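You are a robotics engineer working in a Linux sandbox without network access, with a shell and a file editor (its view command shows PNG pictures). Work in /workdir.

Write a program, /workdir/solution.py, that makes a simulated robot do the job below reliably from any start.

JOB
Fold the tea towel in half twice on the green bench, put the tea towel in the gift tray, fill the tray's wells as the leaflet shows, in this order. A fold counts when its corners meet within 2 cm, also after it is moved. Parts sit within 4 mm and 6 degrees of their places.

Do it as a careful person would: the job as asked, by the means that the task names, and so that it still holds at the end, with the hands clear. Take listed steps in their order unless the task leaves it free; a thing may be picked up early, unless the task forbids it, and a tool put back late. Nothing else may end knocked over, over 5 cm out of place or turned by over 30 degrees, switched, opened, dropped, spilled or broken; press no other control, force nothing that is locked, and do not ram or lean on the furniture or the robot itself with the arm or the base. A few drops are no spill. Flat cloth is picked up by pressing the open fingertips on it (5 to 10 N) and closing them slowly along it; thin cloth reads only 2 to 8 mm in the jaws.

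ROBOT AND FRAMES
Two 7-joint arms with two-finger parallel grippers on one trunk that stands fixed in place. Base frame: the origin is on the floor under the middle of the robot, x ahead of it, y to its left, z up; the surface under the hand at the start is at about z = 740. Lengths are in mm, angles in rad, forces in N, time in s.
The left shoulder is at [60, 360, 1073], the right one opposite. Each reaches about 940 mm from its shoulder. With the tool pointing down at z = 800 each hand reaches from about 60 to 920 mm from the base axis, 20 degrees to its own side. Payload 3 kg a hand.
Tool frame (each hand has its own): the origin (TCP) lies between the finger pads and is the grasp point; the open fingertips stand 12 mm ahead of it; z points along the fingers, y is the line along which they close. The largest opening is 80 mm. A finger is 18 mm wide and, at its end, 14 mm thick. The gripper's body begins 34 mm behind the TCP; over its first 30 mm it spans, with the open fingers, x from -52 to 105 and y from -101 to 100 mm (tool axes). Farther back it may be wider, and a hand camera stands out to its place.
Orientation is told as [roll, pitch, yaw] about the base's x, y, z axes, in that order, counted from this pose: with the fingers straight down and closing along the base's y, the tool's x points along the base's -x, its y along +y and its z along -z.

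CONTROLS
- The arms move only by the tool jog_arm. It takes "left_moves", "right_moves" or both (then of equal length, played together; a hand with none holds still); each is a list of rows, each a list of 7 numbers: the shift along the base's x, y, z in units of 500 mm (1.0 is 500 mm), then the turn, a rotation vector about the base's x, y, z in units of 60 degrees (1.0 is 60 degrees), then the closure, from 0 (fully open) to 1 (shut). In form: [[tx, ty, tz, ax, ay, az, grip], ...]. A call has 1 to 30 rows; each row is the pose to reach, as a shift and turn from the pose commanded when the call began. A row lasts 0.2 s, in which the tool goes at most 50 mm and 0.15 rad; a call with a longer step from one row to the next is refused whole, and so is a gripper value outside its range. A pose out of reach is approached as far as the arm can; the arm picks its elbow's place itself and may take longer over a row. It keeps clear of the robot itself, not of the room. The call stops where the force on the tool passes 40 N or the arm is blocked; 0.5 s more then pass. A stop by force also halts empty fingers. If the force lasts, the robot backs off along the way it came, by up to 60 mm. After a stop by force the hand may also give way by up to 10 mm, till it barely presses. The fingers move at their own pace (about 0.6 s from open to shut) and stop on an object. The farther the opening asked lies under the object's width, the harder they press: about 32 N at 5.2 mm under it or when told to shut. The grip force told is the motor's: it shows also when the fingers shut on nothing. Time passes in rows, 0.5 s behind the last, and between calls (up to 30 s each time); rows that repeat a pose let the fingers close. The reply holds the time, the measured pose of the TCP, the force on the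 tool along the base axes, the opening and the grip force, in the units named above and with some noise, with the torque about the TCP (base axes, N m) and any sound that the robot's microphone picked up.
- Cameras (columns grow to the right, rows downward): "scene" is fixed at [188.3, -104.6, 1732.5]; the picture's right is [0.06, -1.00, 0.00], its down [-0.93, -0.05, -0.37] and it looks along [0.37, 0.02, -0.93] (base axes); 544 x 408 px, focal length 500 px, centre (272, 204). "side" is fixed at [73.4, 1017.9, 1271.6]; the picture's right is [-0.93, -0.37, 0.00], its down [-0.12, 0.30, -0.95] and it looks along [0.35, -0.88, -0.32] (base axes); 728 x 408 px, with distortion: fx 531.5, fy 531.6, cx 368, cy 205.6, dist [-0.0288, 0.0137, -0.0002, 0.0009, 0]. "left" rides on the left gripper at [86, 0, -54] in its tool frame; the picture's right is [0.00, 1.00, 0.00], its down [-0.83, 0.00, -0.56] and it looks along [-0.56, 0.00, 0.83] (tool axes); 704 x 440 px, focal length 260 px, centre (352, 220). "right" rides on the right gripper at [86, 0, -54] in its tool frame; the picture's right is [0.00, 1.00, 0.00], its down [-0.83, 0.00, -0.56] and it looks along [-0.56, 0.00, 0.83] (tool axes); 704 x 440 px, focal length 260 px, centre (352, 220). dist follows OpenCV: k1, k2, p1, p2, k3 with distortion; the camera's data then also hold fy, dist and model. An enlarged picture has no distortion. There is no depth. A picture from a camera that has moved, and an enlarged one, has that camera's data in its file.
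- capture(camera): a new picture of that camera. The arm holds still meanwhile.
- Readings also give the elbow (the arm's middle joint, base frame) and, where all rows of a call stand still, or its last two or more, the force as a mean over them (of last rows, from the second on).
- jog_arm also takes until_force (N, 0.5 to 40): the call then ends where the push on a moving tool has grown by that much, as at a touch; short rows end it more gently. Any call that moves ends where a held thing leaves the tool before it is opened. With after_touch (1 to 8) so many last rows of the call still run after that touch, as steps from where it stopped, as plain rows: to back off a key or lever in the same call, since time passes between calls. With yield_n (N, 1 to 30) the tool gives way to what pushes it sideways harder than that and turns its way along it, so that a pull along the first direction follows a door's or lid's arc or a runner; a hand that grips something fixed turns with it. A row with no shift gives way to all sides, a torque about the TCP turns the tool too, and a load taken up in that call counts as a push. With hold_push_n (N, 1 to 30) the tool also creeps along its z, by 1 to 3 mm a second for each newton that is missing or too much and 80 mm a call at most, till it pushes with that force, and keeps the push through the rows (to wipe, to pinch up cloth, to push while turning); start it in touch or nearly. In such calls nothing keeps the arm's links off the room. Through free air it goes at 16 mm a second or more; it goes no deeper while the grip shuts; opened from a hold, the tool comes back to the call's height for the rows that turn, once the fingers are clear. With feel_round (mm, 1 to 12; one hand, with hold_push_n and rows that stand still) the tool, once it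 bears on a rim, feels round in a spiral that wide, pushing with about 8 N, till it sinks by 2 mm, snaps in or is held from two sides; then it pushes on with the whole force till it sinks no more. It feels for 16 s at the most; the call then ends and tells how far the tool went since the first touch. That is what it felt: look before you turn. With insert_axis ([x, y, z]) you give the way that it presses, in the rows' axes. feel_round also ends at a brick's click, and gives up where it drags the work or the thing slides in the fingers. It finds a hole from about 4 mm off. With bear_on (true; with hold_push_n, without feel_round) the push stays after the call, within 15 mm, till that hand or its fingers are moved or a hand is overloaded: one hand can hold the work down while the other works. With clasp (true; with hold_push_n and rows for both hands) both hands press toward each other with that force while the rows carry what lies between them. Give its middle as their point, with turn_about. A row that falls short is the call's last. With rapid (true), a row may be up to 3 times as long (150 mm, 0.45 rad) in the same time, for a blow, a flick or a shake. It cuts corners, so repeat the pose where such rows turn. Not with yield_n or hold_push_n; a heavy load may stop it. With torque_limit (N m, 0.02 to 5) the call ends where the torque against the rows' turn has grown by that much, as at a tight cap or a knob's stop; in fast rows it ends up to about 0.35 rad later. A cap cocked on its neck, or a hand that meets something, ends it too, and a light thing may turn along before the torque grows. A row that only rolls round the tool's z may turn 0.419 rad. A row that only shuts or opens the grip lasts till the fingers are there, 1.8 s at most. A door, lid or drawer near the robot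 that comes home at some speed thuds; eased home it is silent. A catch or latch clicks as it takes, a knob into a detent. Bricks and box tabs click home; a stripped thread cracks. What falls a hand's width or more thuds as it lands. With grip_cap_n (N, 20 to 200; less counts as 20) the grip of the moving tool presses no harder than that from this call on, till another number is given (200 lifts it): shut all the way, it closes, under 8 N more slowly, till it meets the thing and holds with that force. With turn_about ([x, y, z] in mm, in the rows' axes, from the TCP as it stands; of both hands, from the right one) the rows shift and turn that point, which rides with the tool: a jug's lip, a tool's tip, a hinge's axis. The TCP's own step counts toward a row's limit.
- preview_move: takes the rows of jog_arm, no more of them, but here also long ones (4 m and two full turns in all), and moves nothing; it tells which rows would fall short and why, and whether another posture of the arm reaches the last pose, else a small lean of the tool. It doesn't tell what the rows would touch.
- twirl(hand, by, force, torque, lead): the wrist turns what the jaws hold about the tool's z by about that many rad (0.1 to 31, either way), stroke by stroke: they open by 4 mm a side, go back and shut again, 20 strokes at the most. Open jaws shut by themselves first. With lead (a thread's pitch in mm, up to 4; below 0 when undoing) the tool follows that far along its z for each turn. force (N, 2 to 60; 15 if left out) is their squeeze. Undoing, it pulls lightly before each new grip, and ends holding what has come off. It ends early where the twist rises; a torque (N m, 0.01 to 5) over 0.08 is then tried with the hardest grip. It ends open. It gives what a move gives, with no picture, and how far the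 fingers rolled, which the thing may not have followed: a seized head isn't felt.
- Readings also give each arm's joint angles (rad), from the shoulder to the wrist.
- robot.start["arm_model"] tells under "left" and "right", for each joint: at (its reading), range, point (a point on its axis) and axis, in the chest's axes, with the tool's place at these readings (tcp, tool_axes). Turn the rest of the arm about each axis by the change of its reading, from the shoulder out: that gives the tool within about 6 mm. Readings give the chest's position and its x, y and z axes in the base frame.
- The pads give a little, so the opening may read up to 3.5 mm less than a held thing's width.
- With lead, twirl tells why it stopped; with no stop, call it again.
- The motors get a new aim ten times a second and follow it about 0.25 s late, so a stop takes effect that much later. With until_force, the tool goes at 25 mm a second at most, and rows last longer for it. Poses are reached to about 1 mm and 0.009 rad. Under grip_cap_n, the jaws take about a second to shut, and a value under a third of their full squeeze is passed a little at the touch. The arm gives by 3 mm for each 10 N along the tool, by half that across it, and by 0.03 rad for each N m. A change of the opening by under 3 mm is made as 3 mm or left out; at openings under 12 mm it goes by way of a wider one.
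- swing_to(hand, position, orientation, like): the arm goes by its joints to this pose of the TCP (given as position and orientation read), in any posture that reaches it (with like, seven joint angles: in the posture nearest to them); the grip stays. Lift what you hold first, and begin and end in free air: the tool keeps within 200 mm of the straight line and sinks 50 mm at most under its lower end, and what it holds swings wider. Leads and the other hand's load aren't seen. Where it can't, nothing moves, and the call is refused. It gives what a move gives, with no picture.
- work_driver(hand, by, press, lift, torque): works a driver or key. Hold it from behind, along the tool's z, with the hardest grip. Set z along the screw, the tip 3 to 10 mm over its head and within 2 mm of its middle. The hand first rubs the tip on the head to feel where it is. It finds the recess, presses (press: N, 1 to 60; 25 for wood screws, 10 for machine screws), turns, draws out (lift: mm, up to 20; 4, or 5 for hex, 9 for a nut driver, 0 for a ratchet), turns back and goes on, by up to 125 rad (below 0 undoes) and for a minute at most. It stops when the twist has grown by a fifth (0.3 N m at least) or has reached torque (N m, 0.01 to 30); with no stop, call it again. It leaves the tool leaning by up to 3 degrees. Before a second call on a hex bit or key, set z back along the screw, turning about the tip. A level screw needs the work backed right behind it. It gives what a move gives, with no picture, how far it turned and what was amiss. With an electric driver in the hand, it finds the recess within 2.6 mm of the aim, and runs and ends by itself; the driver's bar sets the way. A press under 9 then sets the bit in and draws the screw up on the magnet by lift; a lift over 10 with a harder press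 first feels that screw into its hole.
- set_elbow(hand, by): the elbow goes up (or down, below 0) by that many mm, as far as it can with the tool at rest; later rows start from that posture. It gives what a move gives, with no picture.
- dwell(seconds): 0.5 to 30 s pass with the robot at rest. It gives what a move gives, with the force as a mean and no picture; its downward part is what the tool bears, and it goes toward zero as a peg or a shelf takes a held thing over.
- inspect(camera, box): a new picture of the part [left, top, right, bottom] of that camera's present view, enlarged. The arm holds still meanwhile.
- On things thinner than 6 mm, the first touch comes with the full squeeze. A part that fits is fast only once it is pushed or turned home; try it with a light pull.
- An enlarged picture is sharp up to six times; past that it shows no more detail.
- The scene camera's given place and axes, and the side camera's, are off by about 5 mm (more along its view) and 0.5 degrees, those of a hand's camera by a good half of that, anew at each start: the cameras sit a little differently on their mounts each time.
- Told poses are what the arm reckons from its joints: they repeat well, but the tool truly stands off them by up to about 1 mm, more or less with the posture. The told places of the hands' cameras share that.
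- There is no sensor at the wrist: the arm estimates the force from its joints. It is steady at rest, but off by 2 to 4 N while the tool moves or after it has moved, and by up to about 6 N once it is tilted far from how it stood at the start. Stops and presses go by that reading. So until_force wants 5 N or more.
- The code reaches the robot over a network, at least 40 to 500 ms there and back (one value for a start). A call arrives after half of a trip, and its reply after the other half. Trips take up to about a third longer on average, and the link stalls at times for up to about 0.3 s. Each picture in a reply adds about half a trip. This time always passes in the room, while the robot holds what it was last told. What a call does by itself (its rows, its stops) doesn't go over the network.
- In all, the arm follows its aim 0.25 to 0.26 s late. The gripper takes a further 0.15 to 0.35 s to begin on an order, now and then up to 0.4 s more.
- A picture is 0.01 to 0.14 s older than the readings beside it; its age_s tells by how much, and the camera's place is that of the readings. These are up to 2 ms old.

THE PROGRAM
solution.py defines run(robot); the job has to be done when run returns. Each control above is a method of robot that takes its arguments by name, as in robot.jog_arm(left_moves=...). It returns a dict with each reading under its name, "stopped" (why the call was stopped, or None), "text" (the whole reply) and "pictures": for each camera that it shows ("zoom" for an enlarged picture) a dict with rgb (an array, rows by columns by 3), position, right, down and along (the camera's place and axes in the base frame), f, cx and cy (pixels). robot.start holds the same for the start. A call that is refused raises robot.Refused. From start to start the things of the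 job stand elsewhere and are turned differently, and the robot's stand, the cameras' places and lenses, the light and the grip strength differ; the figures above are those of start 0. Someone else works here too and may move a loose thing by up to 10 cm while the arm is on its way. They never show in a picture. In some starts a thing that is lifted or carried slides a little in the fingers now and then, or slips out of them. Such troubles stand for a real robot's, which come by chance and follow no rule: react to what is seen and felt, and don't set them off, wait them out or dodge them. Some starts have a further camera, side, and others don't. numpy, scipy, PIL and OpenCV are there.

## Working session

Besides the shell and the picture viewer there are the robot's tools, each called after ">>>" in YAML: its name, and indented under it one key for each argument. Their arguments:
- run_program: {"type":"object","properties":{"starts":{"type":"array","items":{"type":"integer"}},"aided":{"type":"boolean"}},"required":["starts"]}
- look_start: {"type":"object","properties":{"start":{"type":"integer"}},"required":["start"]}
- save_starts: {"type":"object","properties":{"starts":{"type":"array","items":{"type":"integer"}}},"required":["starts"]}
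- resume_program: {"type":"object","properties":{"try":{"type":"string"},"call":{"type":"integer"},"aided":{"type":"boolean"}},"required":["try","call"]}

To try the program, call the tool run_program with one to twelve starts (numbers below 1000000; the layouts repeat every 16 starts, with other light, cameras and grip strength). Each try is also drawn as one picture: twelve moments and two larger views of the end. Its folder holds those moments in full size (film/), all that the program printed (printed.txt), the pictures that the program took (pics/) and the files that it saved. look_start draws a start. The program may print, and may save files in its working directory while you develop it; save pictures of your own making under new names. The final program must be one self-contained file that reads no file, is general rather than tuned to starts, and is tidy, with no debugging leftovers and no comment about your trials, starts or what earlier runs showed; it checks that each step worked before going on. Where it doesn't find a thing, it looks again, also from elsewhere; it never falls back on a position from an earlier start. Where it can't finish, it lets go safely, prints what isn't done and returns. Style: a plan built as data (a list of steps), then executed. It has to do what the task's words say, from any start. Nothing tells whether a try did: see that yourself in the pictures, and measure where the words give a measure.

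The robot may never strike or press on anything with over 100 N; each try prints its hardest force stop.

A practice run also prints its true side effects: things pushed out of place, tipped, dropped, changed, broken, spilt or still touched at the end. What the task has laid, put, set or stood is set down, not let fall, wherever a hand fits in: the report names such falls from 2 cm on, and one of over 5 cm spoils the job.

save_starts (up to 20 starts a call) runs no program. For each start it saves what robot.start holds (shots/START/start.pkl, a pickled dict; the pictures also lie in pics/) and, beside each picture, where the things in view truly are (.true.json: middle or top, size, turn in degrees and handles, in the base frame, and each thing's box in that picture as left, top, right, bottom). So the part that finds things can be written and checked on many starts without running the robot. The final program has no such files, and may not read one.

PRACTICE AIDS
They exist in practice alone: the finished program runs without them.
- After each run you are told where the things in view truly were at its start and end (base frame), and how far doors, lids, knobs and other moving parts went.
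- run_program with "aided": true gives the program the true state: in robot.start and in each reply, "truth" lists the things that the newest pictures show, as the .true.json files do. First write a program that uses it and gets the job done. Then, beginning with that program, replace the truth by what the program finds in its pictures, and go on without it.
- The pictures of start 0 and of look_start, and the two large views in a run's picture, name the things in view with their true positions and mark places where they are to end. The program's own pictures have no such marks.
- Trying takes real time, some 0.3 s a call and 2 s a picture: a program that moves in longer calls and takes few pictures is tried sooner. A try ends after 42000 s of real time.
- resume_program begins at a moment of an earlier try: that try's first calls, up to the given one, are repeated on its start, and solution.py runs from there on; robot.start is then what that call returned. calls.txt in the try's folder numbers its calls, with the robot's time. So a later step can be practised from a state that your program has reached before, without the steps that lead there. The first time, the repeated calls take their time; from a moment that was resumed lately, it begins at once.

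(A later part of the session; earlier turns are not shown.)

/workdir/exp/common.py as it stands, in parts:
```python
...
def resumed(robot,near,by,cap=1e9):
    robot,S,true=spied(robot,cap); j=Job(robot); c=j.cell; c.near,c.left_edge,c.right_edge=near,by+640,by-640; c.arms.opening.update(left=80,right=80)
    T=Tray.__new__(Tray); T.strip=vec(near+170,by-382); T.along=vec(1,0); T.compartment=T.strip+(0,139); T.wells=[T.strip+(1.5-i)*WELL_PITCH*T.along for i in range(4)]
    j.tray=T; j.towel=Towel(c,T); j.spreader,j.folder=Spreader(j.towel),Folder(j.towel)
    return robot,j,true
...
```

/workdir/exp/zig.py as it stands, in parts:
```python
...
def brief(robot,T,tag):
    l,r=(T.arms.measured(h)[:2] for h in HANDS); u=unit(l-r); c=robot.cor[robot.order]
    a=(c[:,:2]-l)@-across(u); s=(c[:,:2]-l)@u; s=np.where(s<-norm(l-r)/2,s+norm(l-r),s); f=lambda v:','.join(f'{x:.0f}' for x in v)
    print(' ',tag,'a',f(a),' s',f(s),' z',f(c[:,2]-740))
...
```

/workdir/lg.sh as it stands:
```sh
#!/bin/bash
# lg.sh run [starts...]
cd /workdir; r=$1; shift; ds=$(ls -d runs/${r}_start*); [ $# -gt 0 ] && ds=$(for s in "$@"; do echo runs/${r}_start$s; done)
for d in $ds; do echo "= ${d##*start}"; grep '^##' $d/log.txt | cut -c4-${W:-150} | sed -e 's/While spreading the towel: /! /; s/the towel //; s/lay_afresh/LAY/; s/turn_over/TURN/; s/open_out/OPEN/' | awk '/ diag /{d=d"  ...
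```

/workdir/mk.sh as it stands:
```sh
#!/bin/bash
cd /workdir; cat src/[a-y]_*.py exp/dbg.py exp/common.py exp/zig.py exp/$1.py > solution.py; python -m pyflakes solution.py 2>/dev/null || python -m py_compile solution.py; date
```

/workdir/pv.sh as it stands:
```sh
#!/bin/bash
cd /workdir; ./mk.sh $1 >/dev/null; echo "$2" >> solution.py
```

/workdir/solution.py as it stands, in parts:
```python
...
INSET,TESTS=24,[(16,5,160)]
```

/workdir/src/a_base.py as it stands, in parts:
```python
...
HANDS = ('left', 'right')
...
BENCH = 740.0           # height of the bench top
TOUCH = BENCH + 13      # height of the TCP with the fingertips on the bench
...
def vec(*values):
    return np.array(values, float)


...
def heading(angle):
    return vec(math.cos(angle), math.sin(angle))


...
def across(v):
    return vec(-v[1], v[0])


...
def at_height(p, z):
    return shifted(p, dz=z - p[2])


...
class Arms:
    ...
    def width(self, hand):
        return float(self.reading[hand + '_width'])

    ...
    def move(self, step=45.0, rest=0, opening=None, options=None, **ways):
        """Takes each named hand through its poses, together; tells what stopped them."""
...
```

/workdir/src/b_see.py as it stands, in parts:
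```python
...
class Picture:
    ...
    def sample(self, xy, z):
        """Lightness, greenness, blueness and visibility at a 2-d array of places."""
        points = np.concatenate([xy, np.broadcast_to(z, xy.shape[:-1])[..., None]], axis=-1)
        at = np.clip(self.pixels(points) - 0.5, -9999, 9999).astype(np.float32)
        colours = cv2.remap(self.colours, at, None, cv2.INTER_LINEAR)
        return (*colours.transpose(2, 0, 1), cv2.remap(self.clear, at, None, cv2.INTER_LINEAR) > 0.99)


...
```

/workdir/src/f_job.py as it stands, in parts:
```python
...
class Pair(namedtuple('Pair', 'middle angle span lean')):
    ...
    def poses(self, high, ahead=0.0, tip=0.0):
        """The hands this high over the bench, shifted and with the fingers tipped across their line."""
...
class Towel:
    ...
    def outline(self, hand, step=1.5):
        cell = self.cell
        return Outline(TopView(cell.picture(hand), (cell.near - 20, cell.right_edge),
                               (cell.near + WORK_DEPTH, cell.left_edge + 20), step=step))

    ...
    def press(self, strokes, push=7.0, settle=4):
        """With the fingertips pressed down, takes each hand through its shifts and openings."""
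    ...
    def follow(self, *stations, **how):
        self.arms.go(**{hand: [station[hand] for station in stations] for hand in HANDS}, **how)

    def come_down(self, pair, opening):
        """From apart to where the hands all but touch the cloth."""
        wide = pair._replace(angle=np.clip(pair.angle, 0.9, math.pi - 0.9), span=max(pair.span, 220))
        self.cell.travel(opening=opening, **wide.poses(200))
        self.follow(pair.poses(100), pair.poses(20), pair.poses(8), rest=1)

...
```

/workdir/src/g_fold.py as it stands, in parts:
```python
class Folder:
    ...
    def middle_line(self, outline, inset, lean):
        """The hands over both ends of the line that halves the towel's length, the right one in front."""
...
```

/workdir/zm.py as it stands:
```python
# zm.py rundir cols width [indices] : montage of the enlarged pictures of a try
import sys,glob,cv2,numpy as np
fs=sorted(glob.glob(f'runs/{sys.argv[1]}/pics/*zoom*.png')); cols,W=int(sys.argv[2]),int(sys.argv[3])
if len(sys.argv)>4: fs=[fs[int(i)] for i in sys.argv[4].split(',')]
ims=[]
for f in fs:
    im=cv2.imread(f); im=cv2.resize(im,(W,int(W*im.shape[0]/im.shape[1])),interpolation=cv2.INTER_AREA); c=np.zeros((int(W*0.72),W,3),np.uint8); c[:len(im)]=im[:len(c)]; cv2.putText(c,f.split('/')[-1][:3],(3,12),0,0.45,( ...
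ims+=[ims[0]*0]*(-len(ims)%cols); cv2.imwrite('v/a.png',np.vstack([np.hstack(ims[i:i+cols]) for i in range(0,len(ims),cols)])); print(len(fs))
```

View /workdir/v/a.png

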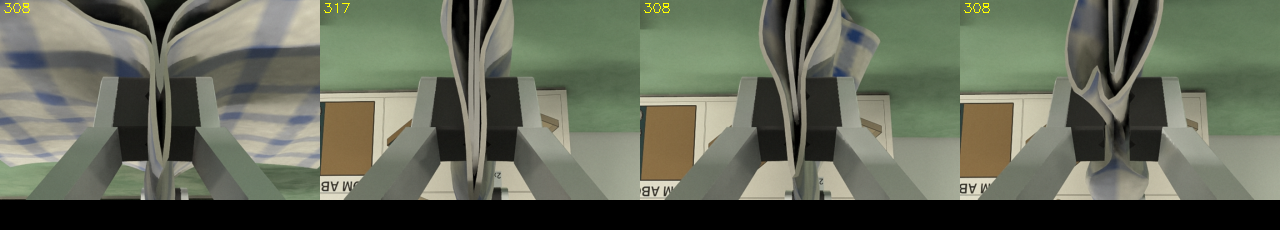

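```bash
cd /workdir && cat > exp/y6.py <<'E'
def hems(self, hand):
    here = self.arms.aim[hand]
    ahead, aside = np.arange(5.0, 40.0), np.arange(70.0, 185.0, 0.5)
    picture, reaches = self.cell.picture(hand), []
    for side in across(heading(here[3])), -across(heading(here[3])):
        xy = here[:2] + ahead[:, None, None] * heading(here[3]) + aside[:, None] * side
        _, green, _, seen = picture.sample(xy, BENCH + 3)
        reaches.append(np.median(aside[np.argmax(seen & (green > 0.105), axis=1)]))
    return np.array(reaches)
def run(robot):
    robot,j,true=resumed(robot,380,0); T=j.towel; c=j.cell; A=c.arms; F=j.folder; robot.order=[1,2,3,0]
    try:
        p=F.middle_line(T.outline('right'),INSET,0.25); p=p._replace(middle=p.middle+OFF*p.ahead)
        T.come_down(p,TESTS[0]); C=robot.cor.copy()
        def dr(): d=(robot.cor-C)[robot.order]; return ','.join(f'{x:.0f}' for x in d[:,1]*(1,1,-1,-1))
        for k,o in enumerate(TESTS):
            A.move(step=4,opening=o,**{h:at_height(A.aim[h],TOUCH+3.5) for h in HANDS})
            T.press({h:[(vec(0,0),o*f) for f in np.linspace(1,0,6)[1:]] for h in HANDS},9)
            T.follow(p.poses(22),step=8,rest=2); b=dr(); w=[A.width(h) for h in HANDS]
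            print(o,'small',b,w,hems(F,'right')[::-1],hems(F,'left')); robot.inspect(camera='right',box=[262,260,442,400])
            if k<len(TESTS)-1:
                T.follow(p.poses(5),step=10)
                T.press({h:[(vec(0,0),o*f) for f in (.2,.4,.6,.8,1,1)] for h in HANDS},9); T.follow(p.poses(12)); print('  opened',dr())
        T.follow(p.poses(170),step=30,rest=2); brief(robot,T,'hang')
    except Exception: print('CRASH',traceback.format_exc()[-240:])
E
./pv.sh y6 "INSET,OFF,TESTS=24,3,[66,80,80]"
```

```text
(no output)
```

>>> resume_program:
  try: "081_start56"
  call: 250
  aided: true

```text
start 56: the program ran to its end; ended at 674 s after 28 calls; force stops 0; side effects: gt towel is still touched; picture: runs/093_start56/film.png
truly, at the start (base frame, mm): tea towel middle [589.0, 253.0, 759.0], its own corners [[551.0, 177.0, 741.0], [627.0, 156.0, 741.0], [574.0, 331.0, 741.0], [508.0, 360.0, 741.0]], 26% lying open; green bench top [745.0, 0.0, 740.0], turned 90.0 degrees; gift tray top [550.0, -243.0, 744.0], turned 90.0 degrees; copper cup middle [661.0, -60.0, 770.0], turned 137.0 degrees; copper cup middle [758.0, -225.0, 770.0], turned -139.0 degrees; tea tin middle [805.0, -10.0, 775.0], turned 116.0 degrees; pocket flask middle [778.0, -418.0, 820.0], turned 134.0 degrees; gift tray middle [550.0, -280.0, 757.0], turned -90.0 degrees; gift leaflet middle [988.0, -21.0, 873.0], turned -88.0 degrees
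truly, at the end (base frame, mm): tea towel middle [589.0, 47.0, 858.0], its own corners [[491.0, 52.0, 763.0], [474.0, 26.0, 812.0], [470.0, 50.0, 812.0], [496.0, 34.0, 756.0]], 7% lying open; green bench top [745.0, 0.0, 740.0], turned 90.0 degrees; gift tray top [550.0, -243.0, 744.0], turned 90.0 degrees; copper cup middle [560.0, -566.0, 770.0], turned 139.0 degrees; copper cup middle [758.0, -225.0, 770.0], turned -139.0 degrees; tea tin middle [650.0, -567.0, 775.0], turned 118.0 degrees; pocket flask middle [440.0, -567.0, 820.0], turned 133.0 degrees; gift leaflet middle [988.0, -21.0, 873.0], turned -88.0 degrees; gift tray middle [550.0, -280.0, 757.0], turned -90.0 degrees
```

```bash
cd /workdir && ./pv.sh y6 "INSET,OFF,TESTS=20,-3,[80,80,80]"
```

```text
(no output)
```

>>> resume_program:
  try: "081_start56"
  call: 250
  aided: true

```text
start 56: the program ran to its end; ended at 665 s after 28 calls; force stops 0; side effects: gt towel is still touched; picture: runs/094_start56/film.png
truly, at the start (base frame, mm): tea towel middle [589.0, 253.0, 759.0], its own corners [[551.0, 177.0, 741.0], [627.0, 156.0, 741.0], [574.0, 331.0, 741.0], [508.0, 360.0, 741.0]], 26% lying open; green bench top [745.0, 0.0, 740.0], turned 90.0 degrees; gift tray top [550.0, -243.0, 744.0], turned 90.0 degrees; copper cup middle [661.0, -60.0, 770.0], turned 137.0 degrees; copper cup middle [758.0, -225.0, 770.0], turned -139.0 degrees; tea tin middle [805.0, -10.0, 775.0], turned 116.0 degrees; pocket flask middle [778.0, -418.0, 820.0], turned 134.0 degrees; gift tray middle [550.0, -280.0, 757.0], turned -90.0 degrees; gift leaflet middle [988.0, -21.0, 873.0], turned -88.0 degrees
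truly, at the end (base frame, mm): tea towel middle [581.0, 58.0, 852.0], its own corners [[469.0, 75.0, 784.0], [479.0, 38.0, 784.0], [479.0, 48.0, 760.0], [475.0, 61.0, 784.0]], 6% lying open; green bench top [745.0, 0.0, 740.0], turned 90.0 degrees; gift tray top [550.0, -243.0, 744.0], turned 90.0 degrees; copper cup middle [560.0, -566.0, 770.0], turned 139.0 degrees; copper cup middle [758.0, -225.0, 770.0], turned -139.0 degrees; tea tin middle [650.0, -567.0, 775.0], turned 118.0 degrees; pocket flask middle [440.0, -567.0, 820.0], turned 133.0 degrees; gift leaflet middle [988.0, -21.0, 873.0], turned -88.0 degrees; gift tray middle [550.0, -280.0, 757.0], turned -90.0 degrees
```

```bash
cd /workdir; for r in 093 094; do W=200 ./lg.sh $r; done; python zm.py '09[34]_start56' 6 220
```

```text
= 56
#8 66 small 34,28,12,21 [3.4, 3.0] [139.5 160.5] [124. 145.]
#12   opened 14,12,-11,-3
#17 80 small 48,46,21,25 [3.4, 4.6] [124.5 151.5] [108.  131.5]
#21   opened 17,24,-18,-14
#26 80 small 46,51,20,30 [3.4, 4.6] [122.5 148.5] [109.  132.5]
#28   hang a 30,-3,6,-11  s -23,-27,-1,-5  z 73,73,14,23
= 56
#8 80 small 38,32,36,36 [4.2, 4.2] [143.5 137.5] [126. 127.]
#12   opened 6,0,5,4
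#17 80 small 35,25,42,39 [6.8, 3.8] [148. 135.] [127.5 128. ]
#21   opened 7,-3,3,-0
#26 80 small 34,24,42,39 [6.8, 4.2] [147.5 134.5] [128.  126.5]
#28   hang a 18,7,-7,-23  s -14,-14,-18,-24  z 44,20,45,44
6
```

View /workdir/v/a.png

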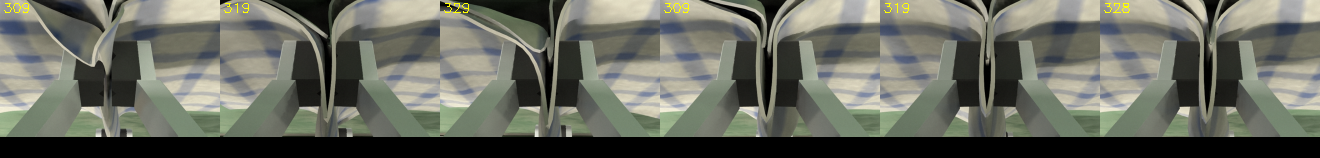

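```bash
cd /workdir && wc -l src/*.py && cat src/a_base.py
```

```text
  225 src/a_base.py
  141 src/b_see.py
  115 src/c_parts.py
  117 src/d_cloth.py
   56 src/e_cell.py
  465 src/f_job.py
   52 src/g_fold.py
  218 src/h_pack.py
  119 src/i_plan.py
 1508 total
"""Fold the tea towel twice, lay it in the gift tray and fill the tray's wells.

Lengths are in mm and angles in rad, in the base frame.  A pose is the vector
[x, y, z, yaw, lean_x, lean_y]: the hand is turned by yaw about the vertical
and its fingers then swing from straight down towards (lean_x, lean_y).
"""
import contextlib
import functools
import itertools
import math
from collections import Counter, namedtuple

import cv2
import numpy as np
from scipy import ndimage, optimize, signal, sparse
from scipy.sparse.csgraph import dijkstra
from scipy.spatial.transform import Rotation

HANDS = ('left', 'right')
SHOULDER = {'left': np.array([60.0, 360.0]), 'right': np.array([60.0, -360.0])}
BENCH = 740.0           # height of the bench top
TOUCH = BENCH + 13      # height of the TCP with the fingertips on the bench
REACH = 765.0           # from the shoulder, fingers straight down on the bench
WRIST_TRAVEL = 2.65     # to either side of its middle
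FINGERS_DOWN = np.diag([-1.0, 1.0, -1.0])


class Trouble(Exception):
    """A step did not have the effect that it should have."""


# ---------------------------------------------------------------- geometry

def vec(*values):
    return np.array(values, float)


def norm(v):
    return float(np.linalg.norm(v))


def unit(v):
    return np.asarray(v, float) / max(norm(v), 1e-9)


def heading(angle):
    return vec(math.cos(angle), math.sin(angle))


def angle_of(v):
    return math.atan2(v[1], v[0])


def across(v):
    return vec(-v[1], v[0])


def nearest_turn(angle, to, period=2 * math.pi):
    return angle + period * round((to - angle) / period)


def pose(xy, z, yaw=0.0, lean=(0.0, 0.0)):
    return vec(xy[0], xy[1], z, yaw, lean[0], lean[1])


def shifted(p, dx=0.0, dy=0.0, dz=0.0):
    return p + vec(dx, dy, dz, 0, 0, 0)


def at_height(p, z):
    return shifted(p, dz=z - p[2])


def tool_axes(p):
    turn = Rotation.from_rotvec([p[5], -p[4], 0]) * Rotation.from_rotvec([0, 0, p[3]])
    return turn.as_matrix() @ FINGERS_DOWN


def read_axes(orientation):
    return Rotation.from_euler('xyz', orientation).as_matrix() @ FINGERS_DOWN


def reach_limits(z):
    """How near to and far from its shoulder a hand gets at this height, fingers straight down."""
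    return (np.interp(z, [760, 830, 980, 1100], [250, 325, 325, 200]),
            np.interp(z, [900, 1100, 1250, 1350], [REACH, 735, 665, 595]))


def within_reach(hand, p):
    out = p[:2] - SHOULDER[hand]
    nearest, farthest = reach_limits(p[2])
    return nearest - 25 < norm(out) - 170 * p[4:] @ unit(out) < farthest + 5


def airborne(hand, xy, z, yaw=0.0, lean=(0.0, 0.0)):
    """A pose that leans further outwards or inwards as far as the arm needs to get there."""
    out = np.asarray(xy, float) - SHOULDER[hand]
    wrist = norm(out) - 200 * unit(out) @ lean
    more = np.clip((wrist - np.clip(wrist, *reach_limits(z))) / 200, -0.5, 0.7)
    most = np.interp(norm(out), [290, 560, 800], [0.05, 0.42, 1.2]) + max(0.0, z - 770) / 600
    return pose(xy, z, yaw, lean + unit(out) * min(more, most - unit(out) @ lean))


def raised(hand, p, z):
    return airborne(hand, p[:2], z, p[3], p[4:])


def easy_yaw(hand, xy):
    """The yaw that has the wrist in the middle of its travel."""
    return angle_of(np.asarray(xy)[:2] - SHOULDER[hand]) + (-0.785 if hand == 'left' else 0.785)


# ---------------------------------------------------------------- the robot

def rows_for(change, step):
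    """How many rows a change of pose takes."""
    return math.ceil(max(norm(change[:3]) / step, (abs(change[3]) + norm(change[4:])) / 0.14, 1) - 1e-6)


class Arms:
    """Moves the hands along poses and keeps their latest readings."""

    def __init__(self, robot):
        self.robot = robot
        self.reading = dict(robot.start)
        self.aim = {hand: pose((0, 0), 0) for hand in HANDS}
        self.aim = {hand: self.measured(hand) for hand in HANDS}
        self.opening = {hand: 80.0 if self.width(hand) > 40 else 0.0 for hand in HANDS}

    def width(self, hand):
        return float(self.reading[hand + '_width'])

    def holds(self, hand):
        return self.opening[hand] == 0 and self.width(hand) > 0.6

    def force(self, hand):
        return np.array(self.reading[hand + '_ft_force'], float)

    def measured(self, hand):
        axes = read_axes(self.reading[hand + '_orientation'])
        lean = unit(axes[:2, 2]) * math.acos(min(1.0, -axes[2, 2]))
        rest = Rotation.from_rotvec([-lean[1], lean[0], 0]).as_matrix() @ axes
        yaw = nearest_turn(angle_of(-rest[:2, 0]), self.aim[hand][3])
        return vec(*self.reading[hand + '_position'], yaw, *lean)

    def jog(self, steps, **options):
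        """One call: steps maps a hand to its rows, each a pose and an opening."""
        moves = {}
        for hand, rows in steps.items():
            start = self.aim[hand]
            back = tool_axes(start).T
            moves[hand + '_moves'] = [
                [*map(float, (p[:3] - start[:3]) / 500),
                 *map(float, Rotation.from_matrix(tool_axes(p) @ back).as_rotvec() / (math.pi / 3)),
                 float(np.clip(1 - opening / 80, 0, 1))]
                for p, opening in rows]
        reply = self.robot.jog_arm(**moves, **options)
        self.reading.update(reply)
        cut_short = reply['stopped'] or 'hold_push_n' in options or 'out of reach' in reply['text']
        for hand, rows in steps.items():
            self.aim[hand], self.opening[hand] = rows[-1][0].copy(), rows[-1][1]
            here = self.measured(hand)
            if 'hold_push_n' in options:
                self.aim[hand] = shifted(here, dz=-0.3 * max(0.0, self.force(hand)[2]))
            elif cut_short or norm(here[:3] - self.aim[hand][:3]) > 8:
                self.aim[hand] = here
        return reply['stopped']

    def move(self, step=45.0, rest=0, opening=None, options=None, **ways):
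        """Takes each named hand through its poses, together; tells what stopped them."""
        ways = {hand: [self.aim[hand], *np.atleast_2d(way)] for hand, way in ways.items()}
        rows = {hand: [] for hand in ways}
        for leg in range(1, len(next(iter(ways.values())))):
            spans = [way[leg] - way[leg - 1] for way in ways.values()]
            count = max(rows_for(span, step) for span in spans)
            for hand, span in zip(ways, spans):
                rows[hand] += [ways[hand][leg - 1] + span * (i + 1) / count for i in range(count)]
        for hand in rows:
            width = self.opening[hand] if opening is None else opening
            rows[hand] = [(p, width) for p in rows[hand] + rows[hand][-1:] * rest]
        while any(rows.values()):
            count = min(30, *(self.rows_in_one_call(hand, rows[hand]) for hand in rows))
            stopped = self.jog({hand: rows[hand][:count] for hand in rows}, **(options or {}))
            if stopped:
                return stopped
            rows = {hand: rows[hand][count:] for hand in rows}
            if any(left and rows_for(left[0][0] - self.aim[hand], 49) > 1 for hand, left in rows.items()):
                return 'out of reach'
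        return None

    def rows_in_one_call(self, hand, rows):
        turned = [abs(p[3] - self.aim[hand][3]) > 2.6 for p, _ in rows]
        return turned.index(True) if any(turned) else len(rows)

    def go(self, within=12.0, **how):
        """A move that has to arrive."""
        stopped = self.move(**how)
        for hand in HANDS:
            if hand in how:
                miss = norm(self.measured(hand)[:3] - np.atleast_2d(how[hand])[-1][:3])
                if miss > within:
                    raise Trouble(f'the {hand} hand stayed {miss:.0f} mm short: {stopped}')

    def rise(self, by, *hands):
        self.move(**{hand: raised(hand, self.aim[hand], self.aim[hand][2] + by) for hand in hands})

    def swing(self, hand, target):
        """Goes by the joints to a pose in free air, into the posture with the elbow straight up."""
        orientation = Rotation.from_matrix(tool_axes(target) @ FINGERS_DOWN).as_euler('xyz')
        mirror, bearing = -1 if hand == 'left' else 1, angle_of(target[:2] - SHOULDER[hand])
        with contextlib.suppress(self.robot.Refused):
            self.reading.update(self.robot.swing_to(
                hand=hand, position=target[:3].tolist(), orientation=orientation.tolist(),
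                like=[mirror * bearing, -0.2, 0, 2.2, 0, 1.1, float(mirror * (bearing - target[3]))]))
            self.aim[hand] = target.copy()
            self.aim[hand] = self.measured(hand)

    def untwist(self, *hands):
        """Brings back elbows that have wandered round to the side; the hands have to be in free air."""
        for hand in hands:
            if abs(self.reading[hand + '_joint angles'][2]) > 0.6:
                self.swing(hand, self.aim[hand])

    def set_jaws(self, opening, *hands, **options):
        self.jog({hand: [(self.aim[hand], opening)] for hand in hands}, **options)
```

```bash
cd /workdir && cat src/g_fold.py
```

```text
class Folder:
    """Lifted by both ends of its middle line, the towel hangs in halves; so it is laid down again."""

    def __init__(self, towel):
        self.towel, self.cell, self.arms = towel, towel.cell, towel.arms
        self.place = vec(self.cell.near, max(towel.tray_side, -150))

    def middle_line(self, outline, inset, lean):
        """The hands over both ends of the line that halves the towel's length, the right one in front."""
        middle, axis, _, width = outline.box()
        front, back = (np.mean(outline.edges(middle + out * (width / 2 - 50), axis), axis=0)
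                       for out in (across(axis), -across(axis)))
        line = unit(back - front)
        front, back = outline.edges(front, line)
        return Pair.through(front + inset * line, back - inset * line, lean)

    def fold_once(self, outline, inset=24):
        towel, pair = self.towel, self.middle_line(outline, inset, 0)
        towel.come_down(pair, 40)
        towel.take_hold(HANDS, 7)
        towel.over_the_edge(pair, self.place[1] + 195, LONG / 2 - 13)
        towel.draw_in(pair.at(*self.place + (310, 195)))
        return towel.overview(self.place + (200, 195))

    def fold_again(self, outline, inset=24):
        towel, pair = self.towel, self.middle_line(outline, inset, 0.25)
        towel.come_down(pair, 80)
        towel.take_hold(HANDS, 4.5)
        towel.over_the_edge(pair, self.place[1] + 230, SHORT / 2 - 30)
        bend = ((110, 260), 1.5), ((180, 270), 1.1), ((218, 245), 0.6), ((220, 195), 0.15), ((195, 125), 0.0)
        towel.draw_in(*(pair.at(*self.place + shift, angle) for shift, angle in bend))
        return towel.overview(self.place + (195, 180))

    def fold_line(self, outline, depth, inset=24):
        """The hands over both ends of the fold that faces the tray, the left one in front."""
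        middle, axis, _, _ = outline.box()
        axis = axis * math.copysign(1, axis[0])
        spots = [outline.edges(middle + 80 * out, across(axis))[0] + depth * across(axis) for out in (axis, -axis)]
        return Pair.through(*(outline.edges(spot, out)[1] - inset * out for spot, out in zip(spots, (axis, -axis))), 0.25)

    def put_in_tray(self, outline, tray, opening=66):
        towel, pair = self.towel, self.fold_line(outline, opening / 2 - 5)
        towel.come_down(pair, opening)
        towel.take_hold(HANDS, 2)
        end = pair.at(*tray.compartment, angle_of(tray.along) + math.pi)
        towel.follow(pair.poses(65, -15), end.poses(70, 100), end.poses(60, 0), end.poses(30, -55), step=20, within=20)
        towel.check_hold(*HANDS)
        self.arms.set_jaws(40, *HANDS)
        towel.follow(end.poses(50, -65), end.poses(110, -50), step=30, within=40)
        towel.part(end)
```

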